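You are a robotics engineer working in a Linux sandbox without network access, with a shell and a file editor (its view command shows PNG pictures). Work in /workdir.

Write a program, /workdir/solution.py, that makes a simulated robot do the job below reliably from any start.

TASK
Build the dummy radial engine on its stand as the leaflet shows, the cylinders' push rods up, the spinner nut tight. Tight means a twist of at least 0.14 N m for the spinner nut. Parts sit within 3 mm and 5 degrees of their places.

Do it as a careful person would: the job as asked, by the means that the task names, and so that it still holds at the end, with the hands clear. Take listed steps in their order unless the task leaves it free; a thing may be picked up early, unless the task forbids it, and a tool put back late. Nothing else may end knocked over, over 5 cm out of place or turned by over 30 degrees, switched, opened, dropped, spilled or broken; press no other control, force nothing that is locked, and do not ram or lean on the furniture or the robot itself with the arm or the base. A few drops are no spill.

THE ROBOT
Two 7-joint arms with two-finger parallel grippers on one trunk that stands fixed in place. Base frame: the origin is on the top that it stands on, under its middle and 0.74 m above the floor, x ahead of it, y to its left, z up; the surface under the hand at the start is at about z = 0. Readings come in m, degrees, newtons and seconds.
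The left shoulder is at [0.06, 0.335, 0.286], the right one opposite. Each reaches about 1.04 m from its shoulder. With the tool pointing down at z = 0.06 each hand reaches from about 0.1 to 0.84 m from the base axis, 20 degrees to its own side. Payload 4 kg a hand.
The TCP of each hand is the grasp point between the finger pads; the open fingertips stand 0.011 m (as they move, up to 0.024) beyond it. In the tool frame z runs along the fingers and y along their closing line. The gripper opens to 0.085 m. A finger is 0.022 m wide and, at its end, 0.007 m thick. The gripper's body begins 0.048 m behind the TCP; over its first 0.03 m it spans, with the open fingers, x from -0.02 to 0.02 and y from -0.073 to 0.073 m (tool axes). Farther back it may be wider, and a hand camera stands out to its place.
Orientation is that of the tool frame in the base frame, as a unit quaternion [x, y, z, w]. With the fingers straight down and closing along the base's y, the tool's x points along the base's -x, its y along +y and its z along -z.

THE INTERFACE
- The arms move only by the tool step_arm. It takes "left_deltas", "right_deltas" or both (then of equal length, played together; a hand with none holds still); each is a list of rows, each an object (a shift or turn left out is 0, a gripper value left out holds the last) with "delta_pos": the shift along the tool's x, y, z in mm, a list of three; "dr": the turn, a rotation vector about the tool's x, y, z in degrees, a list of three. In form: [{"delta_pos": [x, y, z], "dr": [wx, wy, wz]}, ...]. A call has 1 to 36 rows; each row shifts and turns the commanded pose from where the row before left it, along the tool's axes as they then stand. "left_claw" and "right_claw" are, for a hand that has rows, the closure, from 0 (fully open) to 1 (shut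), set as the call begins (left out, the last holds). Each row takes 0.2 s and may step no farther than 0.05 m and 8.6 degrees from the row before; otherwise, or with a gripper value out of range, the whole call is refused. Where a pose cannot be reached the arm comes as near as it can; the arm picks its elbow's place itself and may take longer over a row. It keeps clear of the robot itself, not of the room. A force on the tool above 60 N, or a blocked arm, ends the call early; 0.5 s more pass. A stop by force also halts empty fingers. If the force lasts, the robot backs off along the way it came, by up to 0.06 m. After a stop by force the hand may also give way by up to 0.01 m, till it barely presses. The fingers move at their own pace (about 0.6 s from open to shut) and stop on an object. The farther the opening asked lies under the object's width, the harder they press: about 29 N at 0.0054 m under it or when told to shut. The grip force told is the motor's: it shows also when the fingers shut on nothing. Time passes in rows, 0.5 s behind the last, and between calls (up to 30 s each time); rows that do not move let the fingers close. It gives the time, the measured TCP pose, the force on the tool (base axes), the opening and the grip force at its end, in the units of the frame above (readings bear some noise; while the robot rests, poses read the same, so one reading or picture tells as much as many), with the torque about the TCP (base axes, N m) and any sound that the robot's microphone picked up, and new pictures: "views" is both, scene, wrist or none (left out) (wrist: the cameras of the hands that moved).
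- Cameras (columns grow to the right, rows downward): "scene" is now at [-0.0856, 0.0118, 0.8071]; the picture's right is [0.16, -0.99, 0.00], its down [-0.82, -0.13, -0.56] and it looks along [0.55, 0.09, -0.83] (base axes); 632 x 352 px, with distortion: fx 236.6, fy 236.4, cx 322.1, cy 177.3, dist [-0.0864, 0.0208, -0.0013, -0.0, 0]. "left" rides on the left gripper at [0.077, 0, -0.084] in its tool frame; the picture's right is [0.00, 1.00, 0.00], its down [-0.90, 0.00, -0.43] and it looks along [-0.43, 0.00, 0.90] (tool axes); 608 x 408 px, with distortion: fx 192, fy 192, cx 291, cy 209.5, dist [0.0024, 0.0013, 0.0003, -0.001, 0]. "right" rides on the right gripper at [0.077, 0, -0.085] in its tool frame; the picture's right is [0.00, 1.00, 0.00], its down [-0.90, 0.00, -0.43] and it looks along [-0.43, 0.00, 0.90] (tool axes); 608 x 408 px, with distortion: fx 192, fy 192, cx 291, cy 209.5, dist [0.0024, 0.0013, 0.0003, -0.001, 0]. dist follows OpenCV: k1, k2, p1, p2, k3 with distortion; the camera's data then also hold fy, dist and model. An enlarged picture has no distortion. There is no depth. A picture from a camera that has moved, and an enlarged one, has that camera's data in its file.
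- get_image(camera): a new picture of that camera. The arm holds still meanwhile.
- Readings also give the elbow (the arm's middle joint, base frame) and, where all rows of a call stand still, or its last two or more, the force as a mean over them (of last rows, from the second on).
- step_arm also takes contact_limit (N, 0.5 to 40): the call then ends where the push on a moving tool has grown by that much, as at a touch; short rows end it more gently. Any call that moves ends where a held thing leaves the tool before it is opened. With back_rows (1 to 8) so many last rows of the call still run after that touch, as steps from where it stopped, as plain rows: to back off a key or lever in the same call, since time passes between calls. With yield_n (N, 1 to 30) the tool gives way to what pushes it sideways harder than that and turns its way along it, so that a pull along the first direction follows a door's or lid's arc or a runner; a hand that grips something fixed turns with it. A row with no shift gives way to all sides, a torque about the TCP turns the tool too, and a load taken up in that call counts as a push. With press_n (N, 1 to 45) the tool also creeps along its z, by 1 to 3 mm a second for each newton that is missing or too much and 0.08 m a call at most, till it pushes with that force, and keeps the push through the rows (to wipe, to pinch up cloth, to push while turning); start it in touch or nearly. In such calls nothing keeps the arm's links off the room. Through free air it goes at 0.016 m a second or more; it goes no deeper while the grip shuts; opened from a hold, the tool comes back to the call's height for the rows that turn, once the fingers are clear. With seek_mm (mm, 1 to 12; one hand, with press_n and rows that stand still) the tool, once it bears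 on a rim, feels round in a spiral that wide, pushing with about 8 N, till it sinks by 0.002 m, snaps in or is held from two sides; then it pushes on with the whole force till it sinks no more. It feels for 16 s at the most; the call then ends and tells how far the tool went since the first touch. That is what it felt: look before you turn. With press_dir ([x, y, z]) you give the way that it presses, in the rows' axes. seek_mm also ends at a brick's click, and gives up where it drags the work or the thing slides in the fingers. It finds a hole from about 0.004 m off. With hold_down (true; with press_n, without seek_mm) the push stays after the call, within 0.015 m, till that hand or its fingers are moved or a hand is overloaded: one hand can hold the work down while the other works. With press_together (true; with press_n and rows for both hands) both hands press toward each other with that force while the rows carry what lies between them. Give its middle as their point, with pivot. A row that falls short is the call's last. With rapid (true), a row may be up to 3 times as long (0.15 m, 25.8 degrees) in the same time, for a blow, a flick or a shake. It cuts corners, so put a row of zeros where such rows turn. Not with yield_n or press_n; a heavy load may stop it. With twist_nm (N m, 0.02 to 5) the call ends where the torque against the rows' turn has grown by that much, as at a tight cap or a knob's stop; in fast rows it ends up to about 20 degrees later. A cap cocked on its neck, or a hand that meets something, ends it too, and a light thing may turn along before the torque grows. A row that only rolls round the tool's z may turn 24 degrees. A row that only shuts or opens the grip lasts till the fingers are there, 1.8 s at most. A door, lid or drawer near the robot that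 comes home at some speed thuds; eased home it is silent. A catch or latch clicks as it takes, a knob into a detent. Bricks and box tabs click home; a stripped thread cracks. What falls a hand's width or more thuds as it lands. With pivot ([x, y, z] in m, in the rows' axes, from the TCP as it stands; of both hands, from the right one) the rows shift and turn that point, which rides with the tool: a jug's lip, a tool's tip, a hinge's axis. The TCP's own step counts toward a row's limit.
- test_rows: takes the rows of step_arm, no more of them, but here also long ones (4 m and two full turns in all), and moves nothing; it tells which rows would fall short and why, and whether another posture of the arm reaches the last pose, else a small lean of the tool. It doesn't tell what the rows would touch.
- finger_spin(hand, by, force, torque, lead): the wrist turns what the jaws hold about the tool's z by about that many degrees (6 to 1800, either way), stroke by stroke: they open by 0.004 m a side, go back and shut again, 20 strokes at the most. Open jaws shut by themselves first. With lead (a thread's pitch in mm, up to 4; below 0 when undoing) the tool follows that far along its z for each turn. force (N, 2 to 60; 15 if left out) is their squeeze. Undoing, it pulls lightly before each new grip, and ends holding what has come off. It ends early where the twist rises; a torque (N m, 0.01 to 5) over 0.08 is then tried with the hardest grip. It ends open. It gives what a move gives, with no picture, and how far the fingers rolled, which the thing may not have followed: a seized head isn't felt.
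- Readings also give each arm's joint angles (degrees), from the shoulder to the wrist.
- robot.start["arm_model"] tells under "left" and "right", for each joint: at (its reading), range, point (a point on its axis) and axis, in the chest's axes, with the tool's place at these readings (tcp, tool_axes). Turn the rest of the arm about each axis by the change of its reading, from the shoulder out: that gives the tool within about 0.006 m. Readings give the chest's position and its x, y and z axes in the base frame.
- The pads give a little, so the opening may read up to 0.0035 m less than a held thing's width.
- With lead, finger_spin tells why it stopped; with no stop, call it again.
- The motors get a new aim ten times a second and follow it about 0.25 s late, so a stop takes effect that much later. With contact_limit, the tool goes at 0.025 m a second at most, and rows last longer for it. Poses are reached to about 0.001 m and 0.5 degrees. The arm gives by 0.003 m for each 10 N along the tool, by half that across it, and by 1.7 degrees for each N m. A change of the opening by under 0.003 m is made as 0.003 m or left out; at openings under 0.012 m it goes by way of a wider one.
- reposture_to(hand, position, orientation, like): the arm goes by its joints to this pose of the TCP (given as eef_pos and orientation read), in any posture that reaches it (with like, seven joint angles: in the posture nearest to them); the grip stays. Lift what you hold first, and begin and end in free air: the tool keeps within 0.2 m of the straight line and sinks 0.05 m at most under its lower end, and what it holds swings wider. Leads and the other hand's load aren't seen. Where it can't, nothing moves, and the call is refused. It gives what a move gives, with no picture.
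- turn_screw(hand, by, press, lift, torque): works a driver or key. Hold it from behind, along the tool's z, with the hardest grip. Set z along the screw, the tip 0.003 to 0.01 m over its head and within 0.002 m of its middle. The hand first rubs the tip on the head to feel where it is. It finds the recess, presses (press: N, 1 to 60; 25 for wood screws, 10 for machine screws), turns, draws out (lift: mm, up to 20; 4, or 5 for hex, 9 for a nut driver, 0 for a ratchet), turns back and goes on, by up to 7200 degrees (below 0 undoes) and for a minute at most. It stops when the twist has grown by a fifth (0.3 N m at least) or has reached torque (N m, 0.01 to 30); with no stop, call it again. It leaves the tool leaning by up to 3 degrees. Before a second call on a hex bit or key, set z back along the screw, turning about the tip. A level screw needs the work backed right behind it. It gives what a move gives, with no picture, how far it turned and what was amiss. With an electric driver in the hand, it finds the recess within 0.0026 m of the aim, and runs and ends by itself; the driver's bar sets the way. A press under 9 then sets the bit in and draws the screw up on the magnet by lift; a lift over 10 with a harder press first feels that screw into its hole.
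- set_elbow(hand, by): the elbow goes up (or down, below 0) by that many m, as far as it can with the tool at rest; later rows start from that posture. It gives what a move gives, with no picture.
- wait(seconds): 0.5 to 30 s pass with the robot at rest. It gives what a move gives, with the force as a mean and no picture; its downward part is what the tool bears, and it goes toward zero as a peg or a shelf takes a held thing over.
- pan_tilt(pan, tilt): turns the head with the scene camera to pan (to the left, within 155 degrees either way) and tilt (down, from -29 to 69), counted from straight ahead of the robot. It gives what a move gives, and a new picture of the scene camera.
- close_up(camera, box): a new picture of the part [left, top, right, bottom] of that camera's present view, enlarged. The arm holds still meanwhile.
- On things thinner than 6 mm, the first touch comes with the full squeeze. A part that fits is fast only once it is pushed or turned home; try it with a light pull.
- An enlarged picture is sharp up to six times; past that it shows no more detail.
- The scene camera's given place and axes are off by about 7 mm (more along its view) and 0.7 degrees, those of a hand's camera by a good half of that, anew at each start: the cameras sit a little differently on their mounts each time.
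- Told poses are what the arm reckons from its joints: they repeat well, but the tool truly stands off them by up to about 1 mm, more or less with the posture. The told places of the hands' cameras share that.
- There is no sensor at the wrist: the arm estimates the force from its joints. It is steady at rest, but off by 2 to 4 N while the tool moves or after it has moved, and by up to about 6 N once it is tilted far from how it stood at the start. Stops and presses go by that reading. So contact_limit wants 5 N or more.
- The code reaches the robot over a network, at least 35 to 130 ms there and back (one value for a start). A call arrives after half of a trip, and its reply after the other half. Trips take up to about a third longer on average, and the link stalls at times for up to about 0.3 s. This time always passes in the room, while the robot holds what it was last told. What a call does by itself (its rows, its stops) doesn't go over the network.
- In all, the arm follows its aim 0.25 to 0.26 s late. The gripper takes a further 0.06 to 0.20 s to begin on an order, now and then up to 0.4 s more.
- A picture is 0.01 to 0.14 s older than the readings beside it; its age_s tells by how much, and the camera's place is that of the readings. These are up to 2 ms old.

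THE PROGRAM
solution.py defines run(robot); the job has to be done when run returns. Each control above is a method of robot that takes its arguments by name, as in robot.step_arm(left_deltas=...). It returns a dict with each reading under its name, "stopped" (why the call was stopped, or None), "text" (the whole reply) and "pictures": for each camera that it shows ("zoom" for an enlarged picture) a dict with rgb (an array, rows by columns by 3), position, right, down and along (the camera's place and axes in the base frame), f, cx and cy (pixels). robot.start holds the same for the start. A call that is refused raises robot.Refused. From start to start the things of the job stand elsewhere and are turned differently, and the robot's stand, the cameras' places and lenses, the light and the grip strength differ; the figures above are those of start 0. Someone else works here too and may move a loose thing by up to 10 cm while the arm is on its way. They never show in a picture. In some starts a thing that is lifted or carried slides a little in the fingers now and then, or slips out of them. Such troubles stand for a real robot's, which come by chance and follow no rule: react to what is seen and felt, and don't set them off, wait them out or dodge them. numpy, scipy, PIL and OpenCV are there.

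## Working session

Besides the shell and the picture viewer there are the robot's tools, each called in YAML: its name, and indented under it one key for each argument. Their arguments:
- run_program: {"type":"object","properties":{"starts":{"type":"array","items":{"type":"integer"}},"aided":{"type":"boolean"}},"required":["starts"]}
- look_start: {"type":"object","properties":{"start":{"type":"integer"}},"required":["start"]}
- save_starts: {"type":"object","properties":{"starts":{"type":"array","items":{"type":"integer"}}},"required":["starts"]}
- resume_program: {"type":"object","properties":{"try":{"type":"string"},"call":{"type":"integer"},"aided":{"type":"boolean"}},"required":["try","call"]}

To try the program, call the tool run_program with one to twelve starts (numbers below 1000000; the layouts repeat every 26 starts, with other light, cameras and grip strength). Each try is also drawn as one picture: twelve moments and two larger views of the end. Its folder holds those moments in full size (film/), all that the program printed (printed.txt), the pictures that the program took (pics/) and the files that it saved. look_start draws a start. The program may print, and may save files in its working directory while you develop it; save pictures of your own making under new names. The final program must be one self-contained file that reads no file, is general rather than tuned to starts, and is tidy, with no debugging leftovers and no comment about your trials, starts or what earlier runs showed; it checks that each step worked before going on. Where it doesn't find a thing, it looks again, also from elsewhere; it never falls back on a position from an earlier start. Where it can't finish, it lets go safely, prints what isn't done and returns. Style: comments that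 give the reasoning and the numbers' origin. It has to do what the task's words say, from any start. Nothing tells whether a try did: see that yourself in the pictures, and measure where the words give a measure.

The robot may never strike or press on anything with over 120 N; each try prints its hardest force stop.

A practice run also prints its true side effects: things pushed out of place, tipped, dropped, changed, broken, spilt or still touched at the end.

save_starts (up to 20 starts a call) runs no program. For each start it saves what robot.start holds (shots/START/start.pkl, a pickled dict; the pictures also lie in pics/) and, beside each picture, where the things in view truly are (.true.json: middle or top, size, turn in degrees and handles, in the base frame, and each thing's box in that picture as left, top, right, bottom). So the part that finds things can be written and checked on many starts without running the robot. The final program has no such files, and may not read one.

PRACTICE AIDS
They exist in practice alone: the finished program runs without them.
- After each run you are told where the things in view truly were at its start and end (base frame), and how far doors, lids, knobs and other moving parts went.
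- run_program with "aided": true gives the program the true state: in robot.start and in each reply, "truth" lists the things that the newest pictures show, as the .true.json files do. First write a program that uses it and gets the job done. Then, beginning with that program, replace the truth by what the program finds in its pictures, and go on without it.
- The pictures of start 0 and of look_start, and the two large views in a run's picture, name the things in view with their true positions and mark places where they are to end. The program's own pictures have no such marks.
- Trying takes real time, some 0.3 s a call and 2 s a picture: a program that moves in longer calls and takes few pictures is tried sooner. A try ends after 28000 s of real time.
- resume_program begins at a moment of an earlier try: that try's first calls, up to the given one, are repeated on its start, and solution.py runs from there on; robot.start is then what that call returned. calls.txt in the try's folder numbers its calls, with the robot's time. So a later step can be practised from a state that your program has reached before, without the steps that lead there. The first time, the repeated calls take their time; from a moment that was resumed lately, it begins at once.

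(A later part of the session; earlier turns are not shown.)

View /workdir/runs/046_start362/film.png

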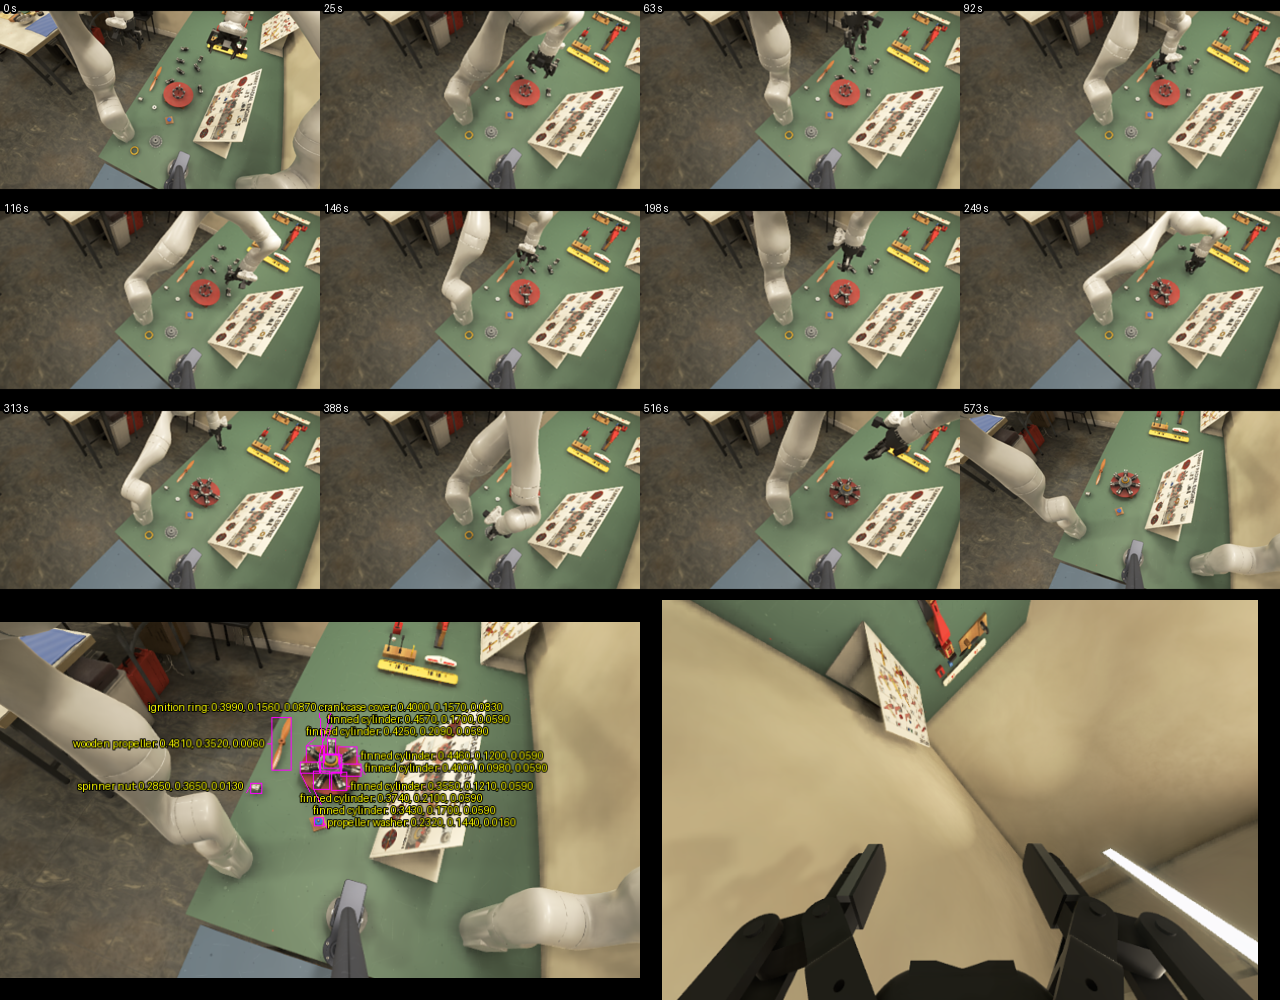

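```bash
cd /workdir && wc -l src/*.py && cat src/a_head.py src/b_shapes.py
```

```text
   108 src/a_head.py
   251 src/b_shapes.py
   234 src/c_view.py
   371 src/d_arm.py
   109 src/e_cell.py
   274 src/f_survey.py
   264 src/g_plan.py
   468 src/h_job.py
  2079 total
"""Build the dummy radial engine on its stand.

The leaflet's order: seven cylinders into the crankcase's slots (push rods up), then the cover,
the ignition ring, the drive hub, the propeller, the washer and the spinner nut.

The head camera finds the stand, the table, the leaflet and the wall behind it. A hand camera is
calibrated on the stand, and every part is found, measured in the fingers and checked in its place
by fitting a model of its edges to close-ups. Long moves are planned in joint space, since the
robot keeps clear of itself but not of the room.

Lengths are in m and poses are 4 x 4 matrices in the base frame, unless a comment says otherwise.
"""
from contextlib import suppress
from functools import cache, cached_property, partial
from itertools import chain, islice, product

import cv2
import numpy as np
from numpy.linalg import inv, norm
from scipy.optimize import least_squares
from scipy.spatial import ConvexHull, KDTree
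from scipy.spatial.transform import Rotation

MM = 1e-3
DEG = np.pi / 180
UP = np.array([0.0, 0.0, 1.0])


class Setback(Exception):
    """A step did not work; it may be tried again."""


class Refusal(Setback):
    """The robot would not make a move; nothing has moved."""


class Shortfall(Setback):
    """A move went only as far as the arm reaches."""


class Slip(Setback):
    """A part has left the fingers."""

    def __init__(self, kind, place):
        super().__init__(f'the {kind.name} slipped out')
        self.kind, self.place = kind, place


class Unfinished(Exception):
    """The job cannot go on."""


# ---------------------------------------------------------------- poses

def frame(position=(0, 0, 0), rotation=np.eye(3)):
    pose = np.eye(4)
    pose[:3, :3], pose[:3, 3] = rotation, position
    return pose


def shift(x=0.0, y=0.0, z=0.0):
    return frame((x, y, z))


def about(axis, degrees):
    return frame(rotation=Rotation.from_euler(axis, degrees, degrees=True).as_matrix())


def nudge(step):
    """The pose of a shift (first three numbers) and a rotation vector (last three)."""
    return frame(step[:3], Rotation.from_rotvec(step[3:]).as_matrix())


def step_of(pose):
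    """The inverse of nudge."""
    return np.r_[pose[:3, 3], Rotation.from_matrix(pose[:3, :3]).as_rotvec()]


def between(start, end, stride, degrees):
    """Even steps along the straight way from one pose to another, the last being the end."""
    step = step_of(inv(start) @ end)
    count = int(max(norm(step[:3]) / stride, norm(step[3:]) / (degrees * DEG))) + 1
    return [start @ nudge(step * (k + 1) / count) for k in range(count)]


def apply(pose, points):
    return np.asarray(points) @ pose[:3, :3].T + pose[:3, 3]


def heading(vector):
    return np.degrees(np.arctan2(vector[1], vector[0]))


def heading_change(a, b):
    """The angle between two poses' turns, in degrees."""
    return norm(step_of(inv(a) @ b)[3:]) / DEG


def off_segment(points, a, b):
    """Distance of points from the segment a-b; all three broadcast."""
    along = b - a
    share = ((points - a) * along).sum(-1) / np.maximum((along * along).sum(-1), 1e-12)
    return norm(points - a - np.clip(share, 0, 1)[..., None] * along, axis=-1)


FINGERS_DOWN = about('x', 180)      # the tool's z down, its x (the camera's side) along x
ON_ITS_SIDE = about('y', 90)        # lays a z axis along x


# ---------------------------------------------------------------- models of the things
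# All sizes are in mm and were measured by triangulation from close-ups of the kit.

def box(xs, ys, zs):
    return np.array([[x, y, z] for x in xs for y in ys for z in zs]) * MM


def lathe(*profile, sides=40):
    """Corners of a body of revolution about z, from (radius, height) pairs."""
    a = np.arange(sides) * 2 * np.pi / sides
    return np.vstack([np.column_stack([r * np.cos(a), r * np.sin(a), np.full(sides, z)])
                      for r, z in profile]) * MM


def rounded_box(xs, ys, zs, radius):
    ball = lathe(*[(radius * np.cos(a), radius * np.sin(a)) for a in np.linspace(-90, 90, 9) * DEG],
                 sides=16)
    core = box(*[(low + radius, high - radius) for low, high in (xs, ys, zs)])
    return (core[:, None] + ball).reshape(-1, 3)


class Shape:
    """Convex solids and the edges that a camera can see on them.

    rims are further circles about z as (radius, height, +1 or -1 for the side they face): the
    mouths of holes and seams, which convex solids cannot have. A polished shape mirrors what is around it.
    """

    def __init__(self, solids, rims=(), spacing=1.5 * MM, polished=False):
        self.hulls, self.rims, self.spacing = [ConvexHull(corners) for corners in solids], rims, spacing
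        self.polished = polished
        self.solids = [hull.points[hull.vertices] for hull in self.hulls]
        # The sides of each solid's bounding box count as faces too: that keeps gap() tight at sharp edges.
        sides = np.vstack([np.eye(3), -np.eye(3)])
        boxes = [np.column_stack([sides, -(solid @ sides.T).max(0)]) for solid in self.solids]
        self.planes = [np.unique(np.vstack([hull.equations, bounds]).round(6), axis=0)
                       for hull, bounds in zip(self.hulls, boxes)]
        corners = np.vstack(self.solids)
        self.middle, self.top = (corners.min(0) + corners.max(0)) / 2, corners[:, 2].max()
        self.radius = norm(corners - self.middle, axis=1).max()

    @cached_property
    def edges(self):
        """Points along all edges, their tangents and the normals of the two faces that meet there."""
        rows = [self._edges_of(k, hull) for k, hull in enumerate(self.hulls)]
        for radius, height, side in self.rims:
            rim = lathe((radius, height), sides=max(24, int(2 * np.pi * radius * MM / self.spacing)))
            tangent = np.cross(UP, rim) / (radius * MM)
            rows.append(np.hstack([rim, tangent, np.tile(side * UP, (len(rim), 1)), 0 * rim]))
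        return np.split(np.vstack(rows), 4, axis=1)

    @cached_property
    def cloud(self):
        """Points all over the shape, about 3 mm apart."""
        points = self.edges[0]
        return points[np.unique((points / (3 * MM)).round(), axis=0, return_index=True)[1]]

    def _edges_of(self, index, hull):
        rows, normals = [], hull.equations[:, :3]
        for i, (triangle, neighbours) in enumerate(zip(hull.simplices, hull.neighbors)):
            for corner, j in enumerate(neighbours):
                if i < j and normals[i] @ normals[j] < 0.9999:
                    a, b = hull.points[np.delete(triangle, corner)]
                    count = max(1, round(norm(b - a) / self.spacing))
                    rest = np.r_[(b - a) / norm(b - a), normals[i], normals[j]]
                    rows += [np.r_[a + (b - a) * (k + 0.5) / count, rest] for k in range(count)]
        rows = np.array(rows)
        for k, planes in enumerate(self.planes):
            if k != index:
                rows = rows[(rows[:, :3] @ planes[:, :3].T + planes[:, 3]).max(1) > 0.02 * MM]
        return rows

    def hides(self, eye, points):
        """Which points this shape hides from the eye (both in the shape's frame)."""
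        rays = points - eye
        end = 1 - 0.3 * MM / norm(rays, axis=1)
        hidden = np.zeros(len(points), bool)
        for planes in self.planes:
            rate = rays @ planes[:, :3].T + 1e-12
            at = -(planes[:, :3] @ eye + planes[:, 3] + 0.03 * MM) / rate
            enter, leave = np.where(rate < 0, at, 0).max(1), np.where(rate > 0, at, 1).min(1)
            hidden |= enter < np.minimum(leave, end)
        return hidden

    def edges_seen(self, eye):
        """Points and tangents of the outline and of the creases (over 30 degrees) in sight."""
        points, tangents, face_a, face_b = self.edges
        front_a, front_b = (((eye - points) * face).sum(1) > 0 for face in (face_a, face_b))
        crease = (face_a * face_b).sum(1) < 0.85
        index = np.flatnonzero((front_a != front_b) | (front_a & crease))
        index = index[~self.hides(eye, points[index])]
        return points[index], tangents[index]

    def gap(self, points):
        """A lower bound of the points' distance from the shape; negative inside it."""
        return np.min([(points @ planes[:, :3].T + planes[:, 3]).max(-1) for planes in self.planes], axis=0)


def fingertip(opening):
    """How far the fingertips stand beyond the TCP; they swing on links 57.5 mm long."""
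    return np.sqrt((57.5 * MM) ** 2 - (opening / 2 - 5.7 * MM) ** 2) - 33 * MM


def hand_shape(opening, camera=True):
    """Both fingers, the gripper's body and its camera, in the tool frame."""
    half, tip = opening / 2 / MM, fingertip(opening) / MM
    finger = np.vstack([box((-x, x), (half, y), (z,)) for x, y, z in
                        ((11, half + 8, tip), (11, half + 13, tip - 4), (20, half + 32, tip - 45),
                         (20, 69, -75), (20, 69, -95))])
    solids = [finger, finger * [1, -1, 1], box((-22, 22), (-45, 45), (-48, -200))]
    return Shape(solids + [box((-45, 100), (-55, 55), (-75, -200))] * camera)


def stand_shape():
    """Origin on the shaft's axis at the red plate's top, x through the middle of a slot.

    The crankcase is a heptagonal wall from 30 to 35 mm out and 24.5 mm high. Its slots are
    14.7 mm wide, chamfered at the mouth, and end 6 mm over the plate.
    """
    mitre = np.tan(np.pi / 7)
    solids = [lathe((92, -4), (92, 0), sides=96), lathe((4, 0), (4, 91.8), (3, 96), sides=24)]
    for k in range(7):
        for side in (1, -1):
            post = [[r, side * t, z] for r in (30, 35.1) for t, z in
                    ((7.35, 0), (7.35, 23.15), (8.7, 24.5), (r * mitre, 24.5), (r * mitre, 0))]
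            solids.append(apply(about('z', k * 360 / 7), np.array(post) * MM))
        solids.append(apply(about('z', k * 360 / 7), box((30, 35.1), (-7.35, 7.35), (0, 6))))
    return Shape(solids, spacing=2.5 * MM)


def cylinder_shape():
    """Origin in the neck between the two flanges, x toward the head, the push rods on top."""
    rod = apply(ON_ITS_SIDE, lathe((1, 0), sides=12))
    solids = [box((-5.55, -3.15), (-9.9, 9.9), (-9.7, 9.7)),
              box((3.2, 5.75), (-12.85, 12.85), (-12.7, 12.7)),
              apply(ON_ITS_SIDE, lathe((7, -3.15), (7, 3.2), sides=24)),
              apply(ON_ITS_SIDE, lathe((12.6, 5.75), (12.6, 46.5), sides=24))]
    for side in (1, -1):
        solids.append(rounded_box((44.75, 57.65), (2.8, 11.15), (5.4, 18.1), 2.5) * [1, side, 1])
        ends = np.array([[8.7, side * 4.2, 14.2], [44.75, side * 6.6, 15.3]]) * MM
        solids.append(np.vstack([rod + end for end in ends]))
    return Shape(solids)


def disc(radius, height, chamfer):
    return lathe((radius - chamfer, 0), (radius, chamfer), (radius, height - chamfer),
                 (radius - chamfer, height))


def bored_disc(radius, height, polished=False):
    return Shape([disc(radius, height, 0.4)], [(4.2, height, 1), (4.2, 0, -1)], polished=polished)


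def ring_shape():
    """Put together from wedges, so that the table shows through it."""
    profile = (16.5, 0), (21, 0), (23, 2), (23, 8), (21, 10), (16.5, 10)
    corners = lathe(*profile, sides=24).reshape(len(profile), 24, 3)
    return Shape([corners[:, [k - 1, k]].reshape(-1, 3) for k in range(24)])


def cover_shape():
    return Shape([lathe((34.5, 0), (34.5, 4), sides=64), lathe((28.4, 4), (24, 14)),
                  lathe((15, 14), (15, 28.8), (13.8, 30))], [(4.2, 30, 1), (4.2, 0, -1)])


def propeller_shape():
    """The hub, and the blades along x as flat outlines at half its height."""
    outline = ((12, 5.5), (45, 11.5), (65, 12), (90, 9), (108, 5), (114, 1))
    blade = np.array([[r, side * half, z] for r, half in outline
                      for side in (1, -1) for z in (5.9, 6.1)]) * MM
    return Shape([disc(12, 12, 0.4), blade, blade * [-1, 1, 1]], [(4.2, 12, 1), (4.2, 0, -1)])


def nut_shape():
    """A fluted collar 15 mm high under a dome."""
    profile = ((13, 0), (13, 15), (12.4, 19.5), (10.4, 25), (7.6, 29), (4, 31.8), (1, 33))
    return Shape([lathe(*profile, sides=32)], [(4.2, 0, -1), (13.1, 15, 1), (13.1, 15, -1)], polished=True)


class Kind:
    """One kind of part.

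    rests: the turns in which it can lie, the usual ones first; usual: how many those are.
    grips: ways to hold it for fitting, best first, as (a point on the tool's axis, the fingers'
        closing line, their span), all in the part's frame; spare_grips: ways only to move it.
    floor: how low the fingertips may reach beside it while it is upright.
    seat: its height over the plate on the finished engine.
    """

    def __init__(self, name, shape, colour, floor, seat, rests, grips, spare_grips=(), usual=1):
        self.name, self.shape, self.colour, self.usual = name, shape, colour, usual
        self.floor, self.seat, self.grips, self.spare_grips = floor * MM, seat * MM, grips, list(spare_grips)
        self.rests = [frame(rest[:3, 3]) @ self.lying(rest) for rest in rests]
        # Spheres that enclose it; a long part takes a row of small ones.
        self.balls = ([(shape.middle, shape.radius)] if shape.radius < 0.05 else
                      [(shape.middle + [x, 0, 0], 0.022) for x in np.linspace(-0.1, 0.1, 7)])

    def lying(self, turn, place=(0, 0)):
        """The pose in which it is turned so and touches the table, with its middle over a place."""
        pose = frame(rotation=turn[:3, :3])
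        lowest = apply(pose, np.vstack(self.shape.solids))[:, 2].min()
        return frame(np.r_[place[:2] - apply(pose, self.shape.middle)[:2], -lowest]) @ pose


def grip(point, line, span):
    return np.array(point) * MM, np.array(line), span * MM


def all_round(height, span):
    return [grip((0, 0, height), about('z', turn)[:3, 1], span) for turn in range(0, 360, 15)]


def aslant(shape):
    """Grips between the outermost places along lines in the y-z plane."""
    corners, grips = np.vstack(shape.solids), []
    for line in [about('x', 22.5 * k)[:3, 1] for k in range(16) if k % 8]:
        along = corners @ line
        low, high = (corners[np.abs(along - end) < 0.01 * MM].mean(0) for end in (along.min(), along.max()))
        grips.append(((low + high) / 2, line, np.ptp(along)))
    return grips


UPRIGHT, PEG_HEIGHT = np.eye(4), 14 * MM
CYLINDER = Kind('cylinder', cylinder_shape(), 'grey', -8, 13.6,
                [UPRIGHT, about('x', 90), about('x', -90), about('x', 180) @ about('y', 6), about('y', -90)],
                [grip((x, 0, 0), (0, 1, 0), 25.5) for x in (24, 31, 17)],
                [grip((x, 0, 0), (0, -1, 0), 25.5) for x in (24, 31, 17, 10, 40)]
                + [grip((x, 0, 0), (0, 1, 0), 25.5) for x in (10, 40)]
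                + [grip((26, 0, 5), (way, 0, 0), 63.2) for way in (1, -1)])
COVER = Kind('cover', cover_shape(), 'grey', 17, 24.5, [UPRIGHT, about('x', 180)], all_round(30, 30))
RING = Kind('ignition ring', ring_shape(), 'gold', 2, 38.5, [UPRIGHT], all_round(16, 46))
HUB = Kind('drive hub', bored_disc(13, 12, polished=True), 'grey', 2, 54.5, [UPRIGHT, ON_ITS_SIDE], all_round(15, 26))
PROPELLER = Kind('propeller', propeller_shape(), 'wood', 2, 66.5, [UPRIGHT], all_round(16, 24)[::12])
WASHER = Kind('washer', bored_disc(12, 4), 'blue', -3.5, 78.5, [shift(z=PEG_HEIGHT), UPRIGHT],
              all_round(11, 24), usual=2)
NUT = Kind('spinner nut', nut_shape(), 'grey', 3, 82.5, [ON_ITS_SIDE, about('y', 99), UPRIGHT], all_round(14, 26),
           aslant(nut_shape()), usual=3)
STEPS = [CYLINDER] * 7 + [COVER, RING, HUB, PROPELLER, WASHER, NUT]

STAND = stand_shape()
PLATE_HEIGHT, PLATE_RADIUS = 43 * MM, 92 * MM
WALL_TOP, SHAFT_TOP = 24.5 * MM, 96 * MM

PLATE = Shape(STAND.solids[:1])
FOOT = Shape([box((-66, 66), (-66, 66), (-43, -31))])       # the board under the plate
PEG = Shape([lathe((36, 0), (36, 5)), lathe((9, 5), (9, 14), (4, 22))])        # the washer's holder

# The leaflet is an A3 board that leans back on a prop; its origin is the middle of its lower edge and it faces +y.
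LEAFLET = Shape([np.array([[x, y, z] for x in (-210, 210) for y, z in section]) * MM for section in
                 (((0, 0), (-151, 267), (-5, 0)), ((-6, 0), (-105, 180), (-193, 0)))], spacing=10 * MM)
```

```bash
cd /workdir && cat src/h_job.py
```

```text
# ---------------------------------------------------------------- the job

TIGHT = 0.14                # N m
NUT_PITCH = 1.25            # mm, an M8 thread


class Job:
    def __init__(self, cell):
        self.cell, self.room, self.bench = cell, cell.room, Bench(cell)
        self.planner = Planner(self.bench)
        self.builder = self.planner.builder
        self.calibrated = []
        self.plan = None            # the one being carried out
        self.upset = False          # whether a step was broken off, so that the hands may be anywhere

    def prepare(self):
        """Take stock before building, while the table round the stand is open to view."""
        self.call_up(self.builder)
        if arm := self.hover(self.room.stand[:3, 3], 0.48, facing=-self.room.leaflet[:3, 1]):
            self.bench.refine_leaflet(arm.look())
        for _ in islice(self.looks(), 3):
            if self.bench.complete():
                break

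    def call_up(self, arm):
        """Send the other arm out of the way; calibrate this one's camera before its first work."""
        for other in self.cell.arms:
            if other is not arm:
                other.park()
        if arm in self.calibrated:
            return
        engine = self.bench.engine_shape()
        if arm is self.builder:
            stand = arm.calibrate(engine, self.room.stand)
            # The stand's middle line runs through the slot that points at the wall.
            self.room.stand = min((stand @ about('z', k * 360 / 7) for k in range(7)),
                                  key=lambda pose: heading_change(pose, self.room.table @ about('z', 90)))
        else:
            with suppress(Setback):         # fetching gets by with the camera's told place
                arm.calibrate(engine, self.room.stand)
        self.calibrated.append(arm)

    # ---- finding

    def hover(self, place, distance, facing=None):
        """Bring a hand's camera as nearly above a place as it can get; gives that arm, if there is one.

        facing: the way that should lie at the picture's top, where the fingers hide nothing.
        """
        for arm in sorted(self.cell.arms, key=lambda arm: arm is not self.builder):
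            top = arm.pose[:3, 0] if facing is None else facing
            turns = sorted(range(0, 360, 30), key=lambda turn: -about('z', turn)[:3, 0] @ top)
            for (farther, lean), turn in product(((1, 25), (1, 5), (1.05, 45), (1.15, -15)), turns):
                pose = arm.pose_to_see(place * [1, 1, 0], distance * farther, turn, lean)
                if len(arm.postures_for([pose])):
                    with suppress(Setback):
                        self.call_up(arm)
                        arm.travel([pose])
                        return arm
                    break
        return None

    def look_at(self, place, distance, again=None):
        """Bring what is known of the things round a place up to date, from above it."""
        if arm := self.hover(place, distance):
            self.bench.survey(arm, place, 1.3 * distance, again)

    def look_with_head(self):
        """The head is not exact, but with both arms parked it overlooks the whole table."""
        for arm in self.cell.arms:
            arm.park()
        self.cell.head.align(self.bench.engine_shape(), self.room.stand)
        self.bench.survey(self.cell.head, self.room.stand[:3, 3], 0.62)

    def look_at_strangers(self):
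        """What could not be told from afar may be a part that lies in shadow or askew."""
        places = [place for place, outline in self.bench.strangers if self.room.from_stand(place) < 0.5
                  and np.ptp(outline, axis=0).max() < 2.6 * self.bench.due.shape.radius + 0.02]
        for place in sorted(places, key=self.room.from_stand)[:4]:
            if not self.bench.complete():
                self.look_at(place, 0.24)

    def look_closer(self):
        """Make sure of the doubtful things, for as long as a part is missing."""
        for thing in [thing for thing in self.bench.things if not thing.sure]:
            if thing in self.bench.things and not self.bench.complete():
                self.look_at(thing.middle, 0.24, thing)

    def looks(self):
        """Look for parts from one place after another, yielding after each."""
        stand = self.room.stand[:3, 3]
        looks = [partial(self.look_at, stand, 0.48), self.look_with_head, self.look_at_strangers]
        for aside in (0.3, -0.1), (-0.3, -0.1), (0, -0.2), (0.4, 0.25), (-0.4, 0.25):
            looks += [partial(self.look_at, stand + self.room.table[:3, :2] @ aside, 0.45)]
        for look in looks + [self.look_at_strangers]:
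            with suppress(Setback):
                look()
            self.look_closer()
            yield

    def choose(self):
        """The next plan. For as long as there is none, the table is looked at from elsewhere."""
        self.look_closer()
        for _ in chain([None], self.looks()):
            if plan := self.planner.clear_rim() or self.planner.plan(self.bench.loose(self.bench.due)):
                return plan
            if plan := self.planner.make_room():
                return plan
        raise Unfinished(f'no {self.bench.due.name} can be found and reached')

    # ---- picking up and setting down

    def approach(self):
        """Bring a hand over a part, and look again from there, till plan and sight agree."""
        plan = self.choose()
        for _ in range(5):
            self.plan, arm, thing = plan, plan.arm, plan.thing
            log_plan(plan)  # DEV
            self.call_up(arm)
            arm.travel(plan.way)
            arm.set_fingers(plan.opening)
            self.bench.survey(arm, thing.middle, 0.14, again=thing)
            seen = [new for new in self.bench.loose(thing.kind) if norm(new.middle - thing.middle) < 0.03]
            plan = self.planner.plan(seen)
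            if not (plan and plan.arm is arm and arm.is_near(plan.way[0])):
                self.planner.failed.append(self.plan)
                plan = plan or self.choose()
            elif arm.can_glide(plan.way):
                if abs(arm.opening - plan.opening) > 3 * MM:
                    arm.set_fingers(plan.opening)
                return plan
        raise Setback(f'the {thing.kind.name} cannot be made out from close by')

    def drag(self, plan):
        """Press on the part with about 8 N (the arm gives 3 mm for 10 N) and draw it along."""
        arm, (_, touch, end, above) = plan.arm, plan.way
        plan.thing.sure = False
        arm.glide(shift(z=0.02) @ touch)
        arm.glide(shift(z=-2.5 * MM) @ touch, contact_limit=10)
        st(arm, 'press')  # DEV
        if arm.pose[2, 3] > touch[2, 3] + 3 * MM:
            raise Setback(f'the fingers met something over the {plan.thing.kind.name}')
        arm.glide(shift(z=arm.aim[2, 3] - end[2, 3]) @ end, stride=0.004)
        st(arm, 'dragged')  # DEV
        arm.glide(above)
        plan.thing.pose = plan.goal[0]
        self.bench.survey(arm, plan.thing.middle, 0.14, again=plan.thing)

    def pick_up(self, plan):
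        """Go down by feel over the last 45 mm; the width that the fingers stop at tells whether they have the part."""
        arm, thing, grasp, (_, tool, *way_out) = plan.arm, plan.thing, plan.grasp, plan.way
        thing.sure = False          # if the fingers miss it, it has to be looked at anew
        arm.glide(tool @ shift(z=-0.045))
        if not arm.glide(tool, contact_limit=7) and norm((arm.aim - tool)[:3, 3]) > 2 * MM:
            raise Setback(f'the fingers met something beside the {thing.kind.name}')
        arm.set_fingers(0)
        st(arm, 'shut')  # DEV
        # The pads give by up to 3.5 mm; a part that is taken aslant may turn in them and get narrower still.
        if not -(10 if plan.fetch else 4) * MM < arm.opening - grasp.span < 4 * MM:
            raise Setback(f'the fingers missed the {thing.kind.name}')
        self.bench.things.remove(thing)
        arm.load, arm.held, arm.plan = thing.kind, inv(grasp.tool), plan
        for pose in way_out:
            arm.glide(pose)

    @staticmethod
    def measure_load(arm):
        """Find the part's pose in the fingers, and tell whether that worked.

        They centre it, but it may have been taken off its middle or have slid down. One picture
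        hardly tells the two apart, so the smaller and the downward shifts are preferred. A true
        fit has a merit over 1.1, a wrong one about 0.6.
        """
        kind, shape = arm.load, arm.load.shape
        view = arm.look(apply(arm.aim @ arm.held, shape.middle), 0.15 if kind is CYLINDER else 0.11)
        expected, axes = view.tool @ arm.held, about('z', heading(view.tool[:3, 1]) - 90)
        leeway = (0.7, 0.3, 0.5, 0.2, 1 if kind in (CYLINDER, PROPELLER) else 0.3,
                  {CYLINDER: 0.5, PROPELLER: 2}.get(kind, 0))
        steps = [(x, 0, 0) for x in np.arange(-12, 12.1, 1.5)] + [(0, 0, -z) for z in np.arange(1.5, 10, 1.5)]
        starts = [frame(apply(axes, step) * MM) @ expected for step in steps]
        if kind is PROPELLER:           # its round hub may also have turned
            starts += [expected @ about('z', turn) for turn in range(-30, 31, 3)]
        fits = []
        for start in starts:
            pose, share = view.refine(shape, start, leeway, axes, (8, 5, 3, 3))
            doubt = np.abs(apply(inv(axes), (pose - expected)[:3, 3])) / MM @ (0.025, 0, 0.015)
            fits += [(merit + share - doubt, pose) for merit, _ in view.search(shape, [pose], 0)]
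        merit, pose = max(fits, key=lambda fit: fit[0], default=(0, expected))
        log_held(arm, view, expected, pose, merit)  # DEV
        if merit > 0.85:
            arm.held = inv(view.tool) @ pose
        return merit > 0.85

    @staticmethod
    def let_go(arm, play=8 * MM):
        arm.load = None
        arm.set_fingers(arm.opening + play)
        arm.glide(arm.aim @ shift(z=-0.07))

    def set_down(self, plan):
        """Lower the load onto its free spot till it touches the table."""
        arm, kind, (pose, way) = plan.arm, plan.thing.kind, plan.goal
        # Till the load is down the spot counts as taken, so that one which fails is not chosen again.
        self.bench.strangers.append((pose[:3, 3], apply(pose, kind.shape.cloud)))
        arm.travel(way)
        arm.glide(shift(z=0.035) @ way[1])
        known = self.measure_load(arm)
        if arm.glide(shift(z=0.006) @ pose @ inv(arm.held), contact_limit=8):
            arm.glide(shift(z=-2 * MM) @ pose @ inv(arm.held), contact_limit=5)
        st(arm, 'set down')  # DEV
        if known and self.height_over(arm, pose) > 0.012:
            raise Setback(f'something lies where the {kind.name} was to be put down')
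        self.bench.strangers.pop()
        self.bench.things.append(Thing(kind, pose, 2, sure=known and plan.grasp.rights))     # on its side it may roll
        self.let_go(arm, 12 * MM)

    # ---- fitting

    @staticmethod
    def height_over(arm, seat):
        return (arm.pose @ arm.held - seat)[2, 3]

    def feel_for_wall(self, arm, seat, out):
        """Correct a cylinder's place in the fingers by two touches: its inner flange on the wall's
        top, and then its outer flange, which reaches 3 mm lower, against the wall's face."""
        on_top = WALL_TOP + 9.7 * MM - CYLINDER.seat
        arm.glide(seat @ shift(out, 0, on_top + 8 * MM) @ inv(arm.held))
        if not arm.glide(seat @ shift(out, 0, on_top - 6 * MM) @ inv(arm.held), stride=1.5 * MM, contact_limit=5):
            arm.held = inv(arm.pose) @ shift(z=on_top - self.height_over(arm, seat)) @ arm.pose @ arm.held
        st(arm, 'feel top')  # DEV
        arm.glide(seat @ shift(out, 0, on_top + 1.2 * MM) @ inv(arm.held))
        if not arm.glide(seat @ shift(-8 * MM, 0, on_top + 1.2 * MM) @ inv(arm.held), stride=1.5 * MM, contact_limit=5):
            miss = -0.6 * MM - (inv(seat) @ arm.pose @ arm.held)[0, 3]
            log('feel', miss / MM)  # DEV
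            arm.held = inv(arm.pose) @ frame(miss * seat[:3, 0]) @ arm.pose @ arm.held
        st(arm, 'feel face')  # DEV

    def slide_into_slot(self, arm, seat, attempt):
        """The flanges leave 0.6 mm on each side of the wall, so they go in one after the other.

        The larger, outer one passes the wall's top with room to spare and is then drawn against
        the wall, which puts the inner one clear of it. Later attempts go by feel.
        """
        if attempt:
            self.feel_for_wall(arm, seat, (4.5 * MM, 1.5 * MM)[attempt - 1])
        for out, up in np.array([(2, 26), (2, 22), (-0.8, 22), (-0.8, 17), (0, 3), (0, -2)][2 * bool(attempt):]) * MM:
            arm.glide(seat @ shift(out, 0, up) @ inv(arm.held), contact_limit=8)
            if self.height_over(arm, seat) > max(up, 2 * MM) + 2 * MM:
                return False
        return True

    def lower_onto_shaft(self, arm, seat):
        """The shaft's tip guides a hole that is within 1 mm. Where the part catches, on the tip or
        on the shoulder under the thread, the hand feels for the way."""
        kind = arm.load
        on_tip = SHAFT_TOP - kind.seat
        # The height to aim at and the one that counts as home. The fingertips reach below the thin washer,
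        # so it is let go a little above its seat. The nut comes to rest on the thread, 5 mm under the tip.
        end, home = {WASHER: (5 * MM, 10 * MM), NUT: (on_tip - 8 * MM, on_tip - 2.5 * MM)}.get(kind, (-2 * MM, 3 * MM))
        entry = COVER.shape.top + COVER.seat - RING.seat if kind is RING else on_tip    # a ring meets the cover's boss
        arm.glide(shift(z=on_tip + 4 * MM) @ seat @ inv(arm.held))
        for _ in range(4):
            arm.glide(shift(z=end - self.height_over(arm, seat)) @ arm.aim, contact_limit=6 if kind is NUT else 8)
            if self.height_over(arm, seat) < home:
                return True
            log('caught', round(self.height_over(arm, seat) / MM, 1))  # DEV
            arm.press_down([{'delta_pos': [0, 0, 0]}] * 3, 9, seek_mm=4)
            if self.height_over(arm, seat) > entry - 2.5 * MM:
                break
        return False

    def spin(self, arm, degrees, torque, **options):
        """Turn the nut on; tells whether the twist rose to the torque."""
        arm.command('finger_spin', None, hand=arm.side, by=degrees, force=15, torque=torque, **options)
        stop = self.cell.reading['stopped']
        log('spin', torque, stop, self.cell.reading.get('fingers rolled'))  # DEV
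        if stop and 'twist' not in stop:
            raise Unfinished(f'the nut cannot be turned: {stop}')
        return stop is not None

    def start_nut(self, arm):
        """Catch the thread under a light push, and give the nut two of its six turns.

        That is the last moment at which the propeller is free, so the hand leaves the nut to see to it.
        """
        for _ in range(NUT_START // 50):
            arm.press_down([{'dr': [0, 0, 10]}] * 5, 5)
        arm.load = None
        self.spin(arm, 720, TIGHT, lead=NUT_PITCH)
        on_nut = arm.aim
        self.let_go(arm)
        with suppress(Setback):             # the last check tells what came of it
            self.square_up(arm)
        if not arm.is_near(on_nut @ shift(z=-0.07)):
            grips = [on_nut @ about('z', turn) for turn in range(0, 360, 30)]
            _, on_nut = arm.travel_any([grip @ shift(z=-0.07), grip] for grip in grips)
        arm.glide(on_nut, contact_limit=7)

    def screw_down(self, arm):
        """Run the nut down, tighten it, and prove that it bears the twist.

        A weak grip slides round it at about 0.2 N m, so only the tightening asks for that much.
        """
        self.start_nut(arm)
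        for _ in range(6):
            if self.spin(arm, 1080, TIGHT, lead=NUT_PITCH):
                self.spin(arm, 45, TIGHT + 0.08)
                if self.spin(arm, 30, TIGHT + 0.02) and abs(self.cell.reading['fingers rolled']) < 15:
                    return True
        return False

    def propeller_turn(self, arm):
        """By how many degrees the propeller stands off its place. A true fit has a merit over 1."""
        view, seat = arm.look(), self.planner.seats(PROPELLER)[0]
        view.screens += self.bench.engine()
        poses = [seat @ about('z', turn) for turn in range(-90, 90)]
        for merit, pose in view.search(PROPELLER.shape, poses, 0, view.colours['wood'], keep=1):
            log('square', round(heading((inv(seat) @ pose)[:3, 0])), round(merit, 2), truth_near(PROPELLER, seat[:3, 3]))  # DEV
            if merit > 0.7:
                return heading((inv(seat) @ pose)[:3, 0])
        raise Setback('the propeller cannot be made out on the engine')

    def square_up(self, arm):
        """If the propeller has turned, lead it back with the fingers astride a blade.

        A twisted blade rolls in a grip, so they leave it 2 to 3 mm a side, and it trails them by 2.5 degrees.
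        """
        seat = self.planner.seats(PROPELLER)[0]
        holds = [about('z', blade) @ shift(65 * MM, 0, fingertip(28 * MM) - 1 * MM) @ about('z', side) @ FINGERS_DOWN
                 for blade, side in product((0, 180), repeat=2)]
        for _ in range(3):
            if abs(turn := self.propeller_turn(arm)) < 1.5:
                return
            angles = np.linspace(turn, -2.5 * np.sign(turn), 2 + int(abs(turn) / 15))
            arcs = [[seat @ about('z', angle) @ hold for angle in angles] for hold in holds]
            _, astride, *arc, above = arm.travel_any([shift(z=0.08) @ arc[0], *arc, shift(z=0.08) @ arc[-1]]
                                                     for arc in arcs)
            arm.set_fingers(45 * MM)
            if arm.glide(astride, contact_limit=7) or norm((arm.aim - astride)[:3, 3]) < 2 * MM:
                arm.set_fingers(28 * MM)
                st(arm, 'astride')  # DEV
                for pose in arc:
                    arm.glide(pose, stride=4 * MM)
                st(arm, 'led')  # DEV
                arm.set_fingers(45 * MM)
            arm.rise(above[2, 3] - arm.aim[2, 3])

    def is_seated(self, arm, part):
        """Whether a close-up shows the part within the task's 3 mm and 5 degrees of its place."""
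        shape = part.kind.shape
        view = arm.look(part.middle, 0.15)
        view.screens += self.bench.engine()
        starts = [part.pose] + [pose for _, pose in view.search(shape, [part.pose], 2 * MM)]
        pose, share = max((view.refine(shape, start, (1, 1, 1, 1, 1, 2)) for start in starts), key=lambda fit: fit[1])
        log_fitted(view, part, pose, share)  # DEV
        return share > 0.45 and norm((pose - part.pose)[:3, 3]) < 3 * MM and heading_change(pose, part.pose) < 5

    def fit(self, plan):
        """Put the load on the engine, measuring it in the fingers before each attempt, and check it there."""
        arm, kind, (seat, way) = plan.arm, plan.thing.kind, plan.goal
        arm.travel(way)
        entry = 28 * MM if kind is CYLINDER else SHAFT_TOP - kind.seat + 8 * MM
        for attempt in range(3):
            arm.glide(shift(z=entry) @ seat @ inv(arm.held))
            if not self.measure_load(arm):
                raise Setback(f'the {kind.name} sits askew in the fingers')
            went_in = self.slide_into_slot(arm, seat, attempt) if kind is CYLINDER else self.lower_onto_shaft(arm, seat)
            log('depth', fmt(inv(seat) @ arm.pose @ arm.held), arm.force, went_in)  # DEV
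            if went_in:
                break
            arm.rise(entry - self.height_over(arm, seat))
        else:
            raise Setback(f'the {kind.name} does not go on')
        tight = kind is not NUT or self.screw_down(arm)
        self.let_go(arm)
        if kind is PROPELLER:
            self.room.posts.append((0.118, 0.125))
            with suppress(Setback):
                self.square_up(arm)
        part = Thing(kind, seat)
        seated = self.is_seated(arm, part)
        arm.rise(max(0.03, CARRY_HEIGHT + 0.01 - arm.aim[2, 3]))
        if not (seated or self.is_seated(arm, part)) or not tight:
            raise Unfinished(f'the {kind.name} is not home')
        self.bench.fitted.append(part)

    # ---- the whole

    def recover(self):
        """After a setback: get the hands up, and put down what they still hold."""
        self.cell.call('wait', seconds=2)       # what fell comes to rest
        for arm in self.cell.arms:
            arm.aim = arm.pose
            if arm.load is None and arm.aim[2, 3] < 0.2 and arm.squeezes:
                arm.set_fingers(max(arm.opening + 8 * MM, 0.03))
            if arm.aim[2, 3] < 0.2:
                with suppress(Shortfall):       # a stretched arm rises less; its next route goes on from there
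                    arm.rise(min(0.1, 0.2 - arm.aim[2, 3]))
            if arm.load:
                plan = arm.plan
                plan.points = self.bench.obstacles()
                plan.goal = self.planner.way_to_spot(plan)
                if plan.goal is None:
                    raise Setback(f'there is no place to put the {arm.load.name} down')
                self.set_down(plan)
        self.upset = False

    def advance(self):
        """Move parts till one more sits on the engine."""
        self.planner.failed = []
        for _ in range(16):
            snapshot(self)  # DEV
            try:
                if self.upset:
                    self.recover()
                plan = self.approach()
                if plan.grasp is None:
                    self.drag(plan)
                    continue
                self.pick_up(plan)
                if not plan.fetch:
                    return self.fit(plan)
                self.set_down(plan)
            except Setback as setback:
                print(f'Setback: {setback}.')
                if isinstance(setback, Slip):
                    below = setback.kind.lying(UPRIGHT, setback.place)      # where to look for it first
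                    self.bench.things.append(Thing(setback.kind, below, sure=False))
                self.upset = True
                self.planner.failed += [self.plan] * (self.plan is not None)
        raise Unfinished(f'the {self.bench.due.name} could not be fitted')

    def build(self):
        self.prepare()
        for _ in STEPS:
            self.advance()
        if abs(self.propeller_turn(self.builder)) > 5:
            raise Unfinished('the propeller has turned under the nut')

    def withdraw(self):
        """Leave the hands empty and clear. What cannot be put on a free spot goes back where it was taken."""
        with suppress(Setback):
            self.recover()
        for arm in self.cell.arms:
            with suppress(Setback):
                if arm.load:
                    plan = arm.plan
                    plan.goal = plan.thing.pose, [plan.way[-1], plan.way[1], plan.way[0]]
                    self.set_down(plan)
                arm.park()


def run(robot):
    cell = Cell(robot)
    try:
        cell.room = survey_room(cell)
    except Setback as setback:
        print(f'Nothing is done: {setback}.')
        return
    job = Job(cell)
    try:
        job.build()
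        print('The engine is built and its nut is tight.')
    except Exception as trouble:        # whatever it is, the hands must still be emptied
        left = ', '.join(kind.name for kind in STEPS[len(job.bench.fitted):]) or 'nothing'
        print(f'Not finished: {trouble}. Still to be fitted: {left}.')
    job.withdraw()
```

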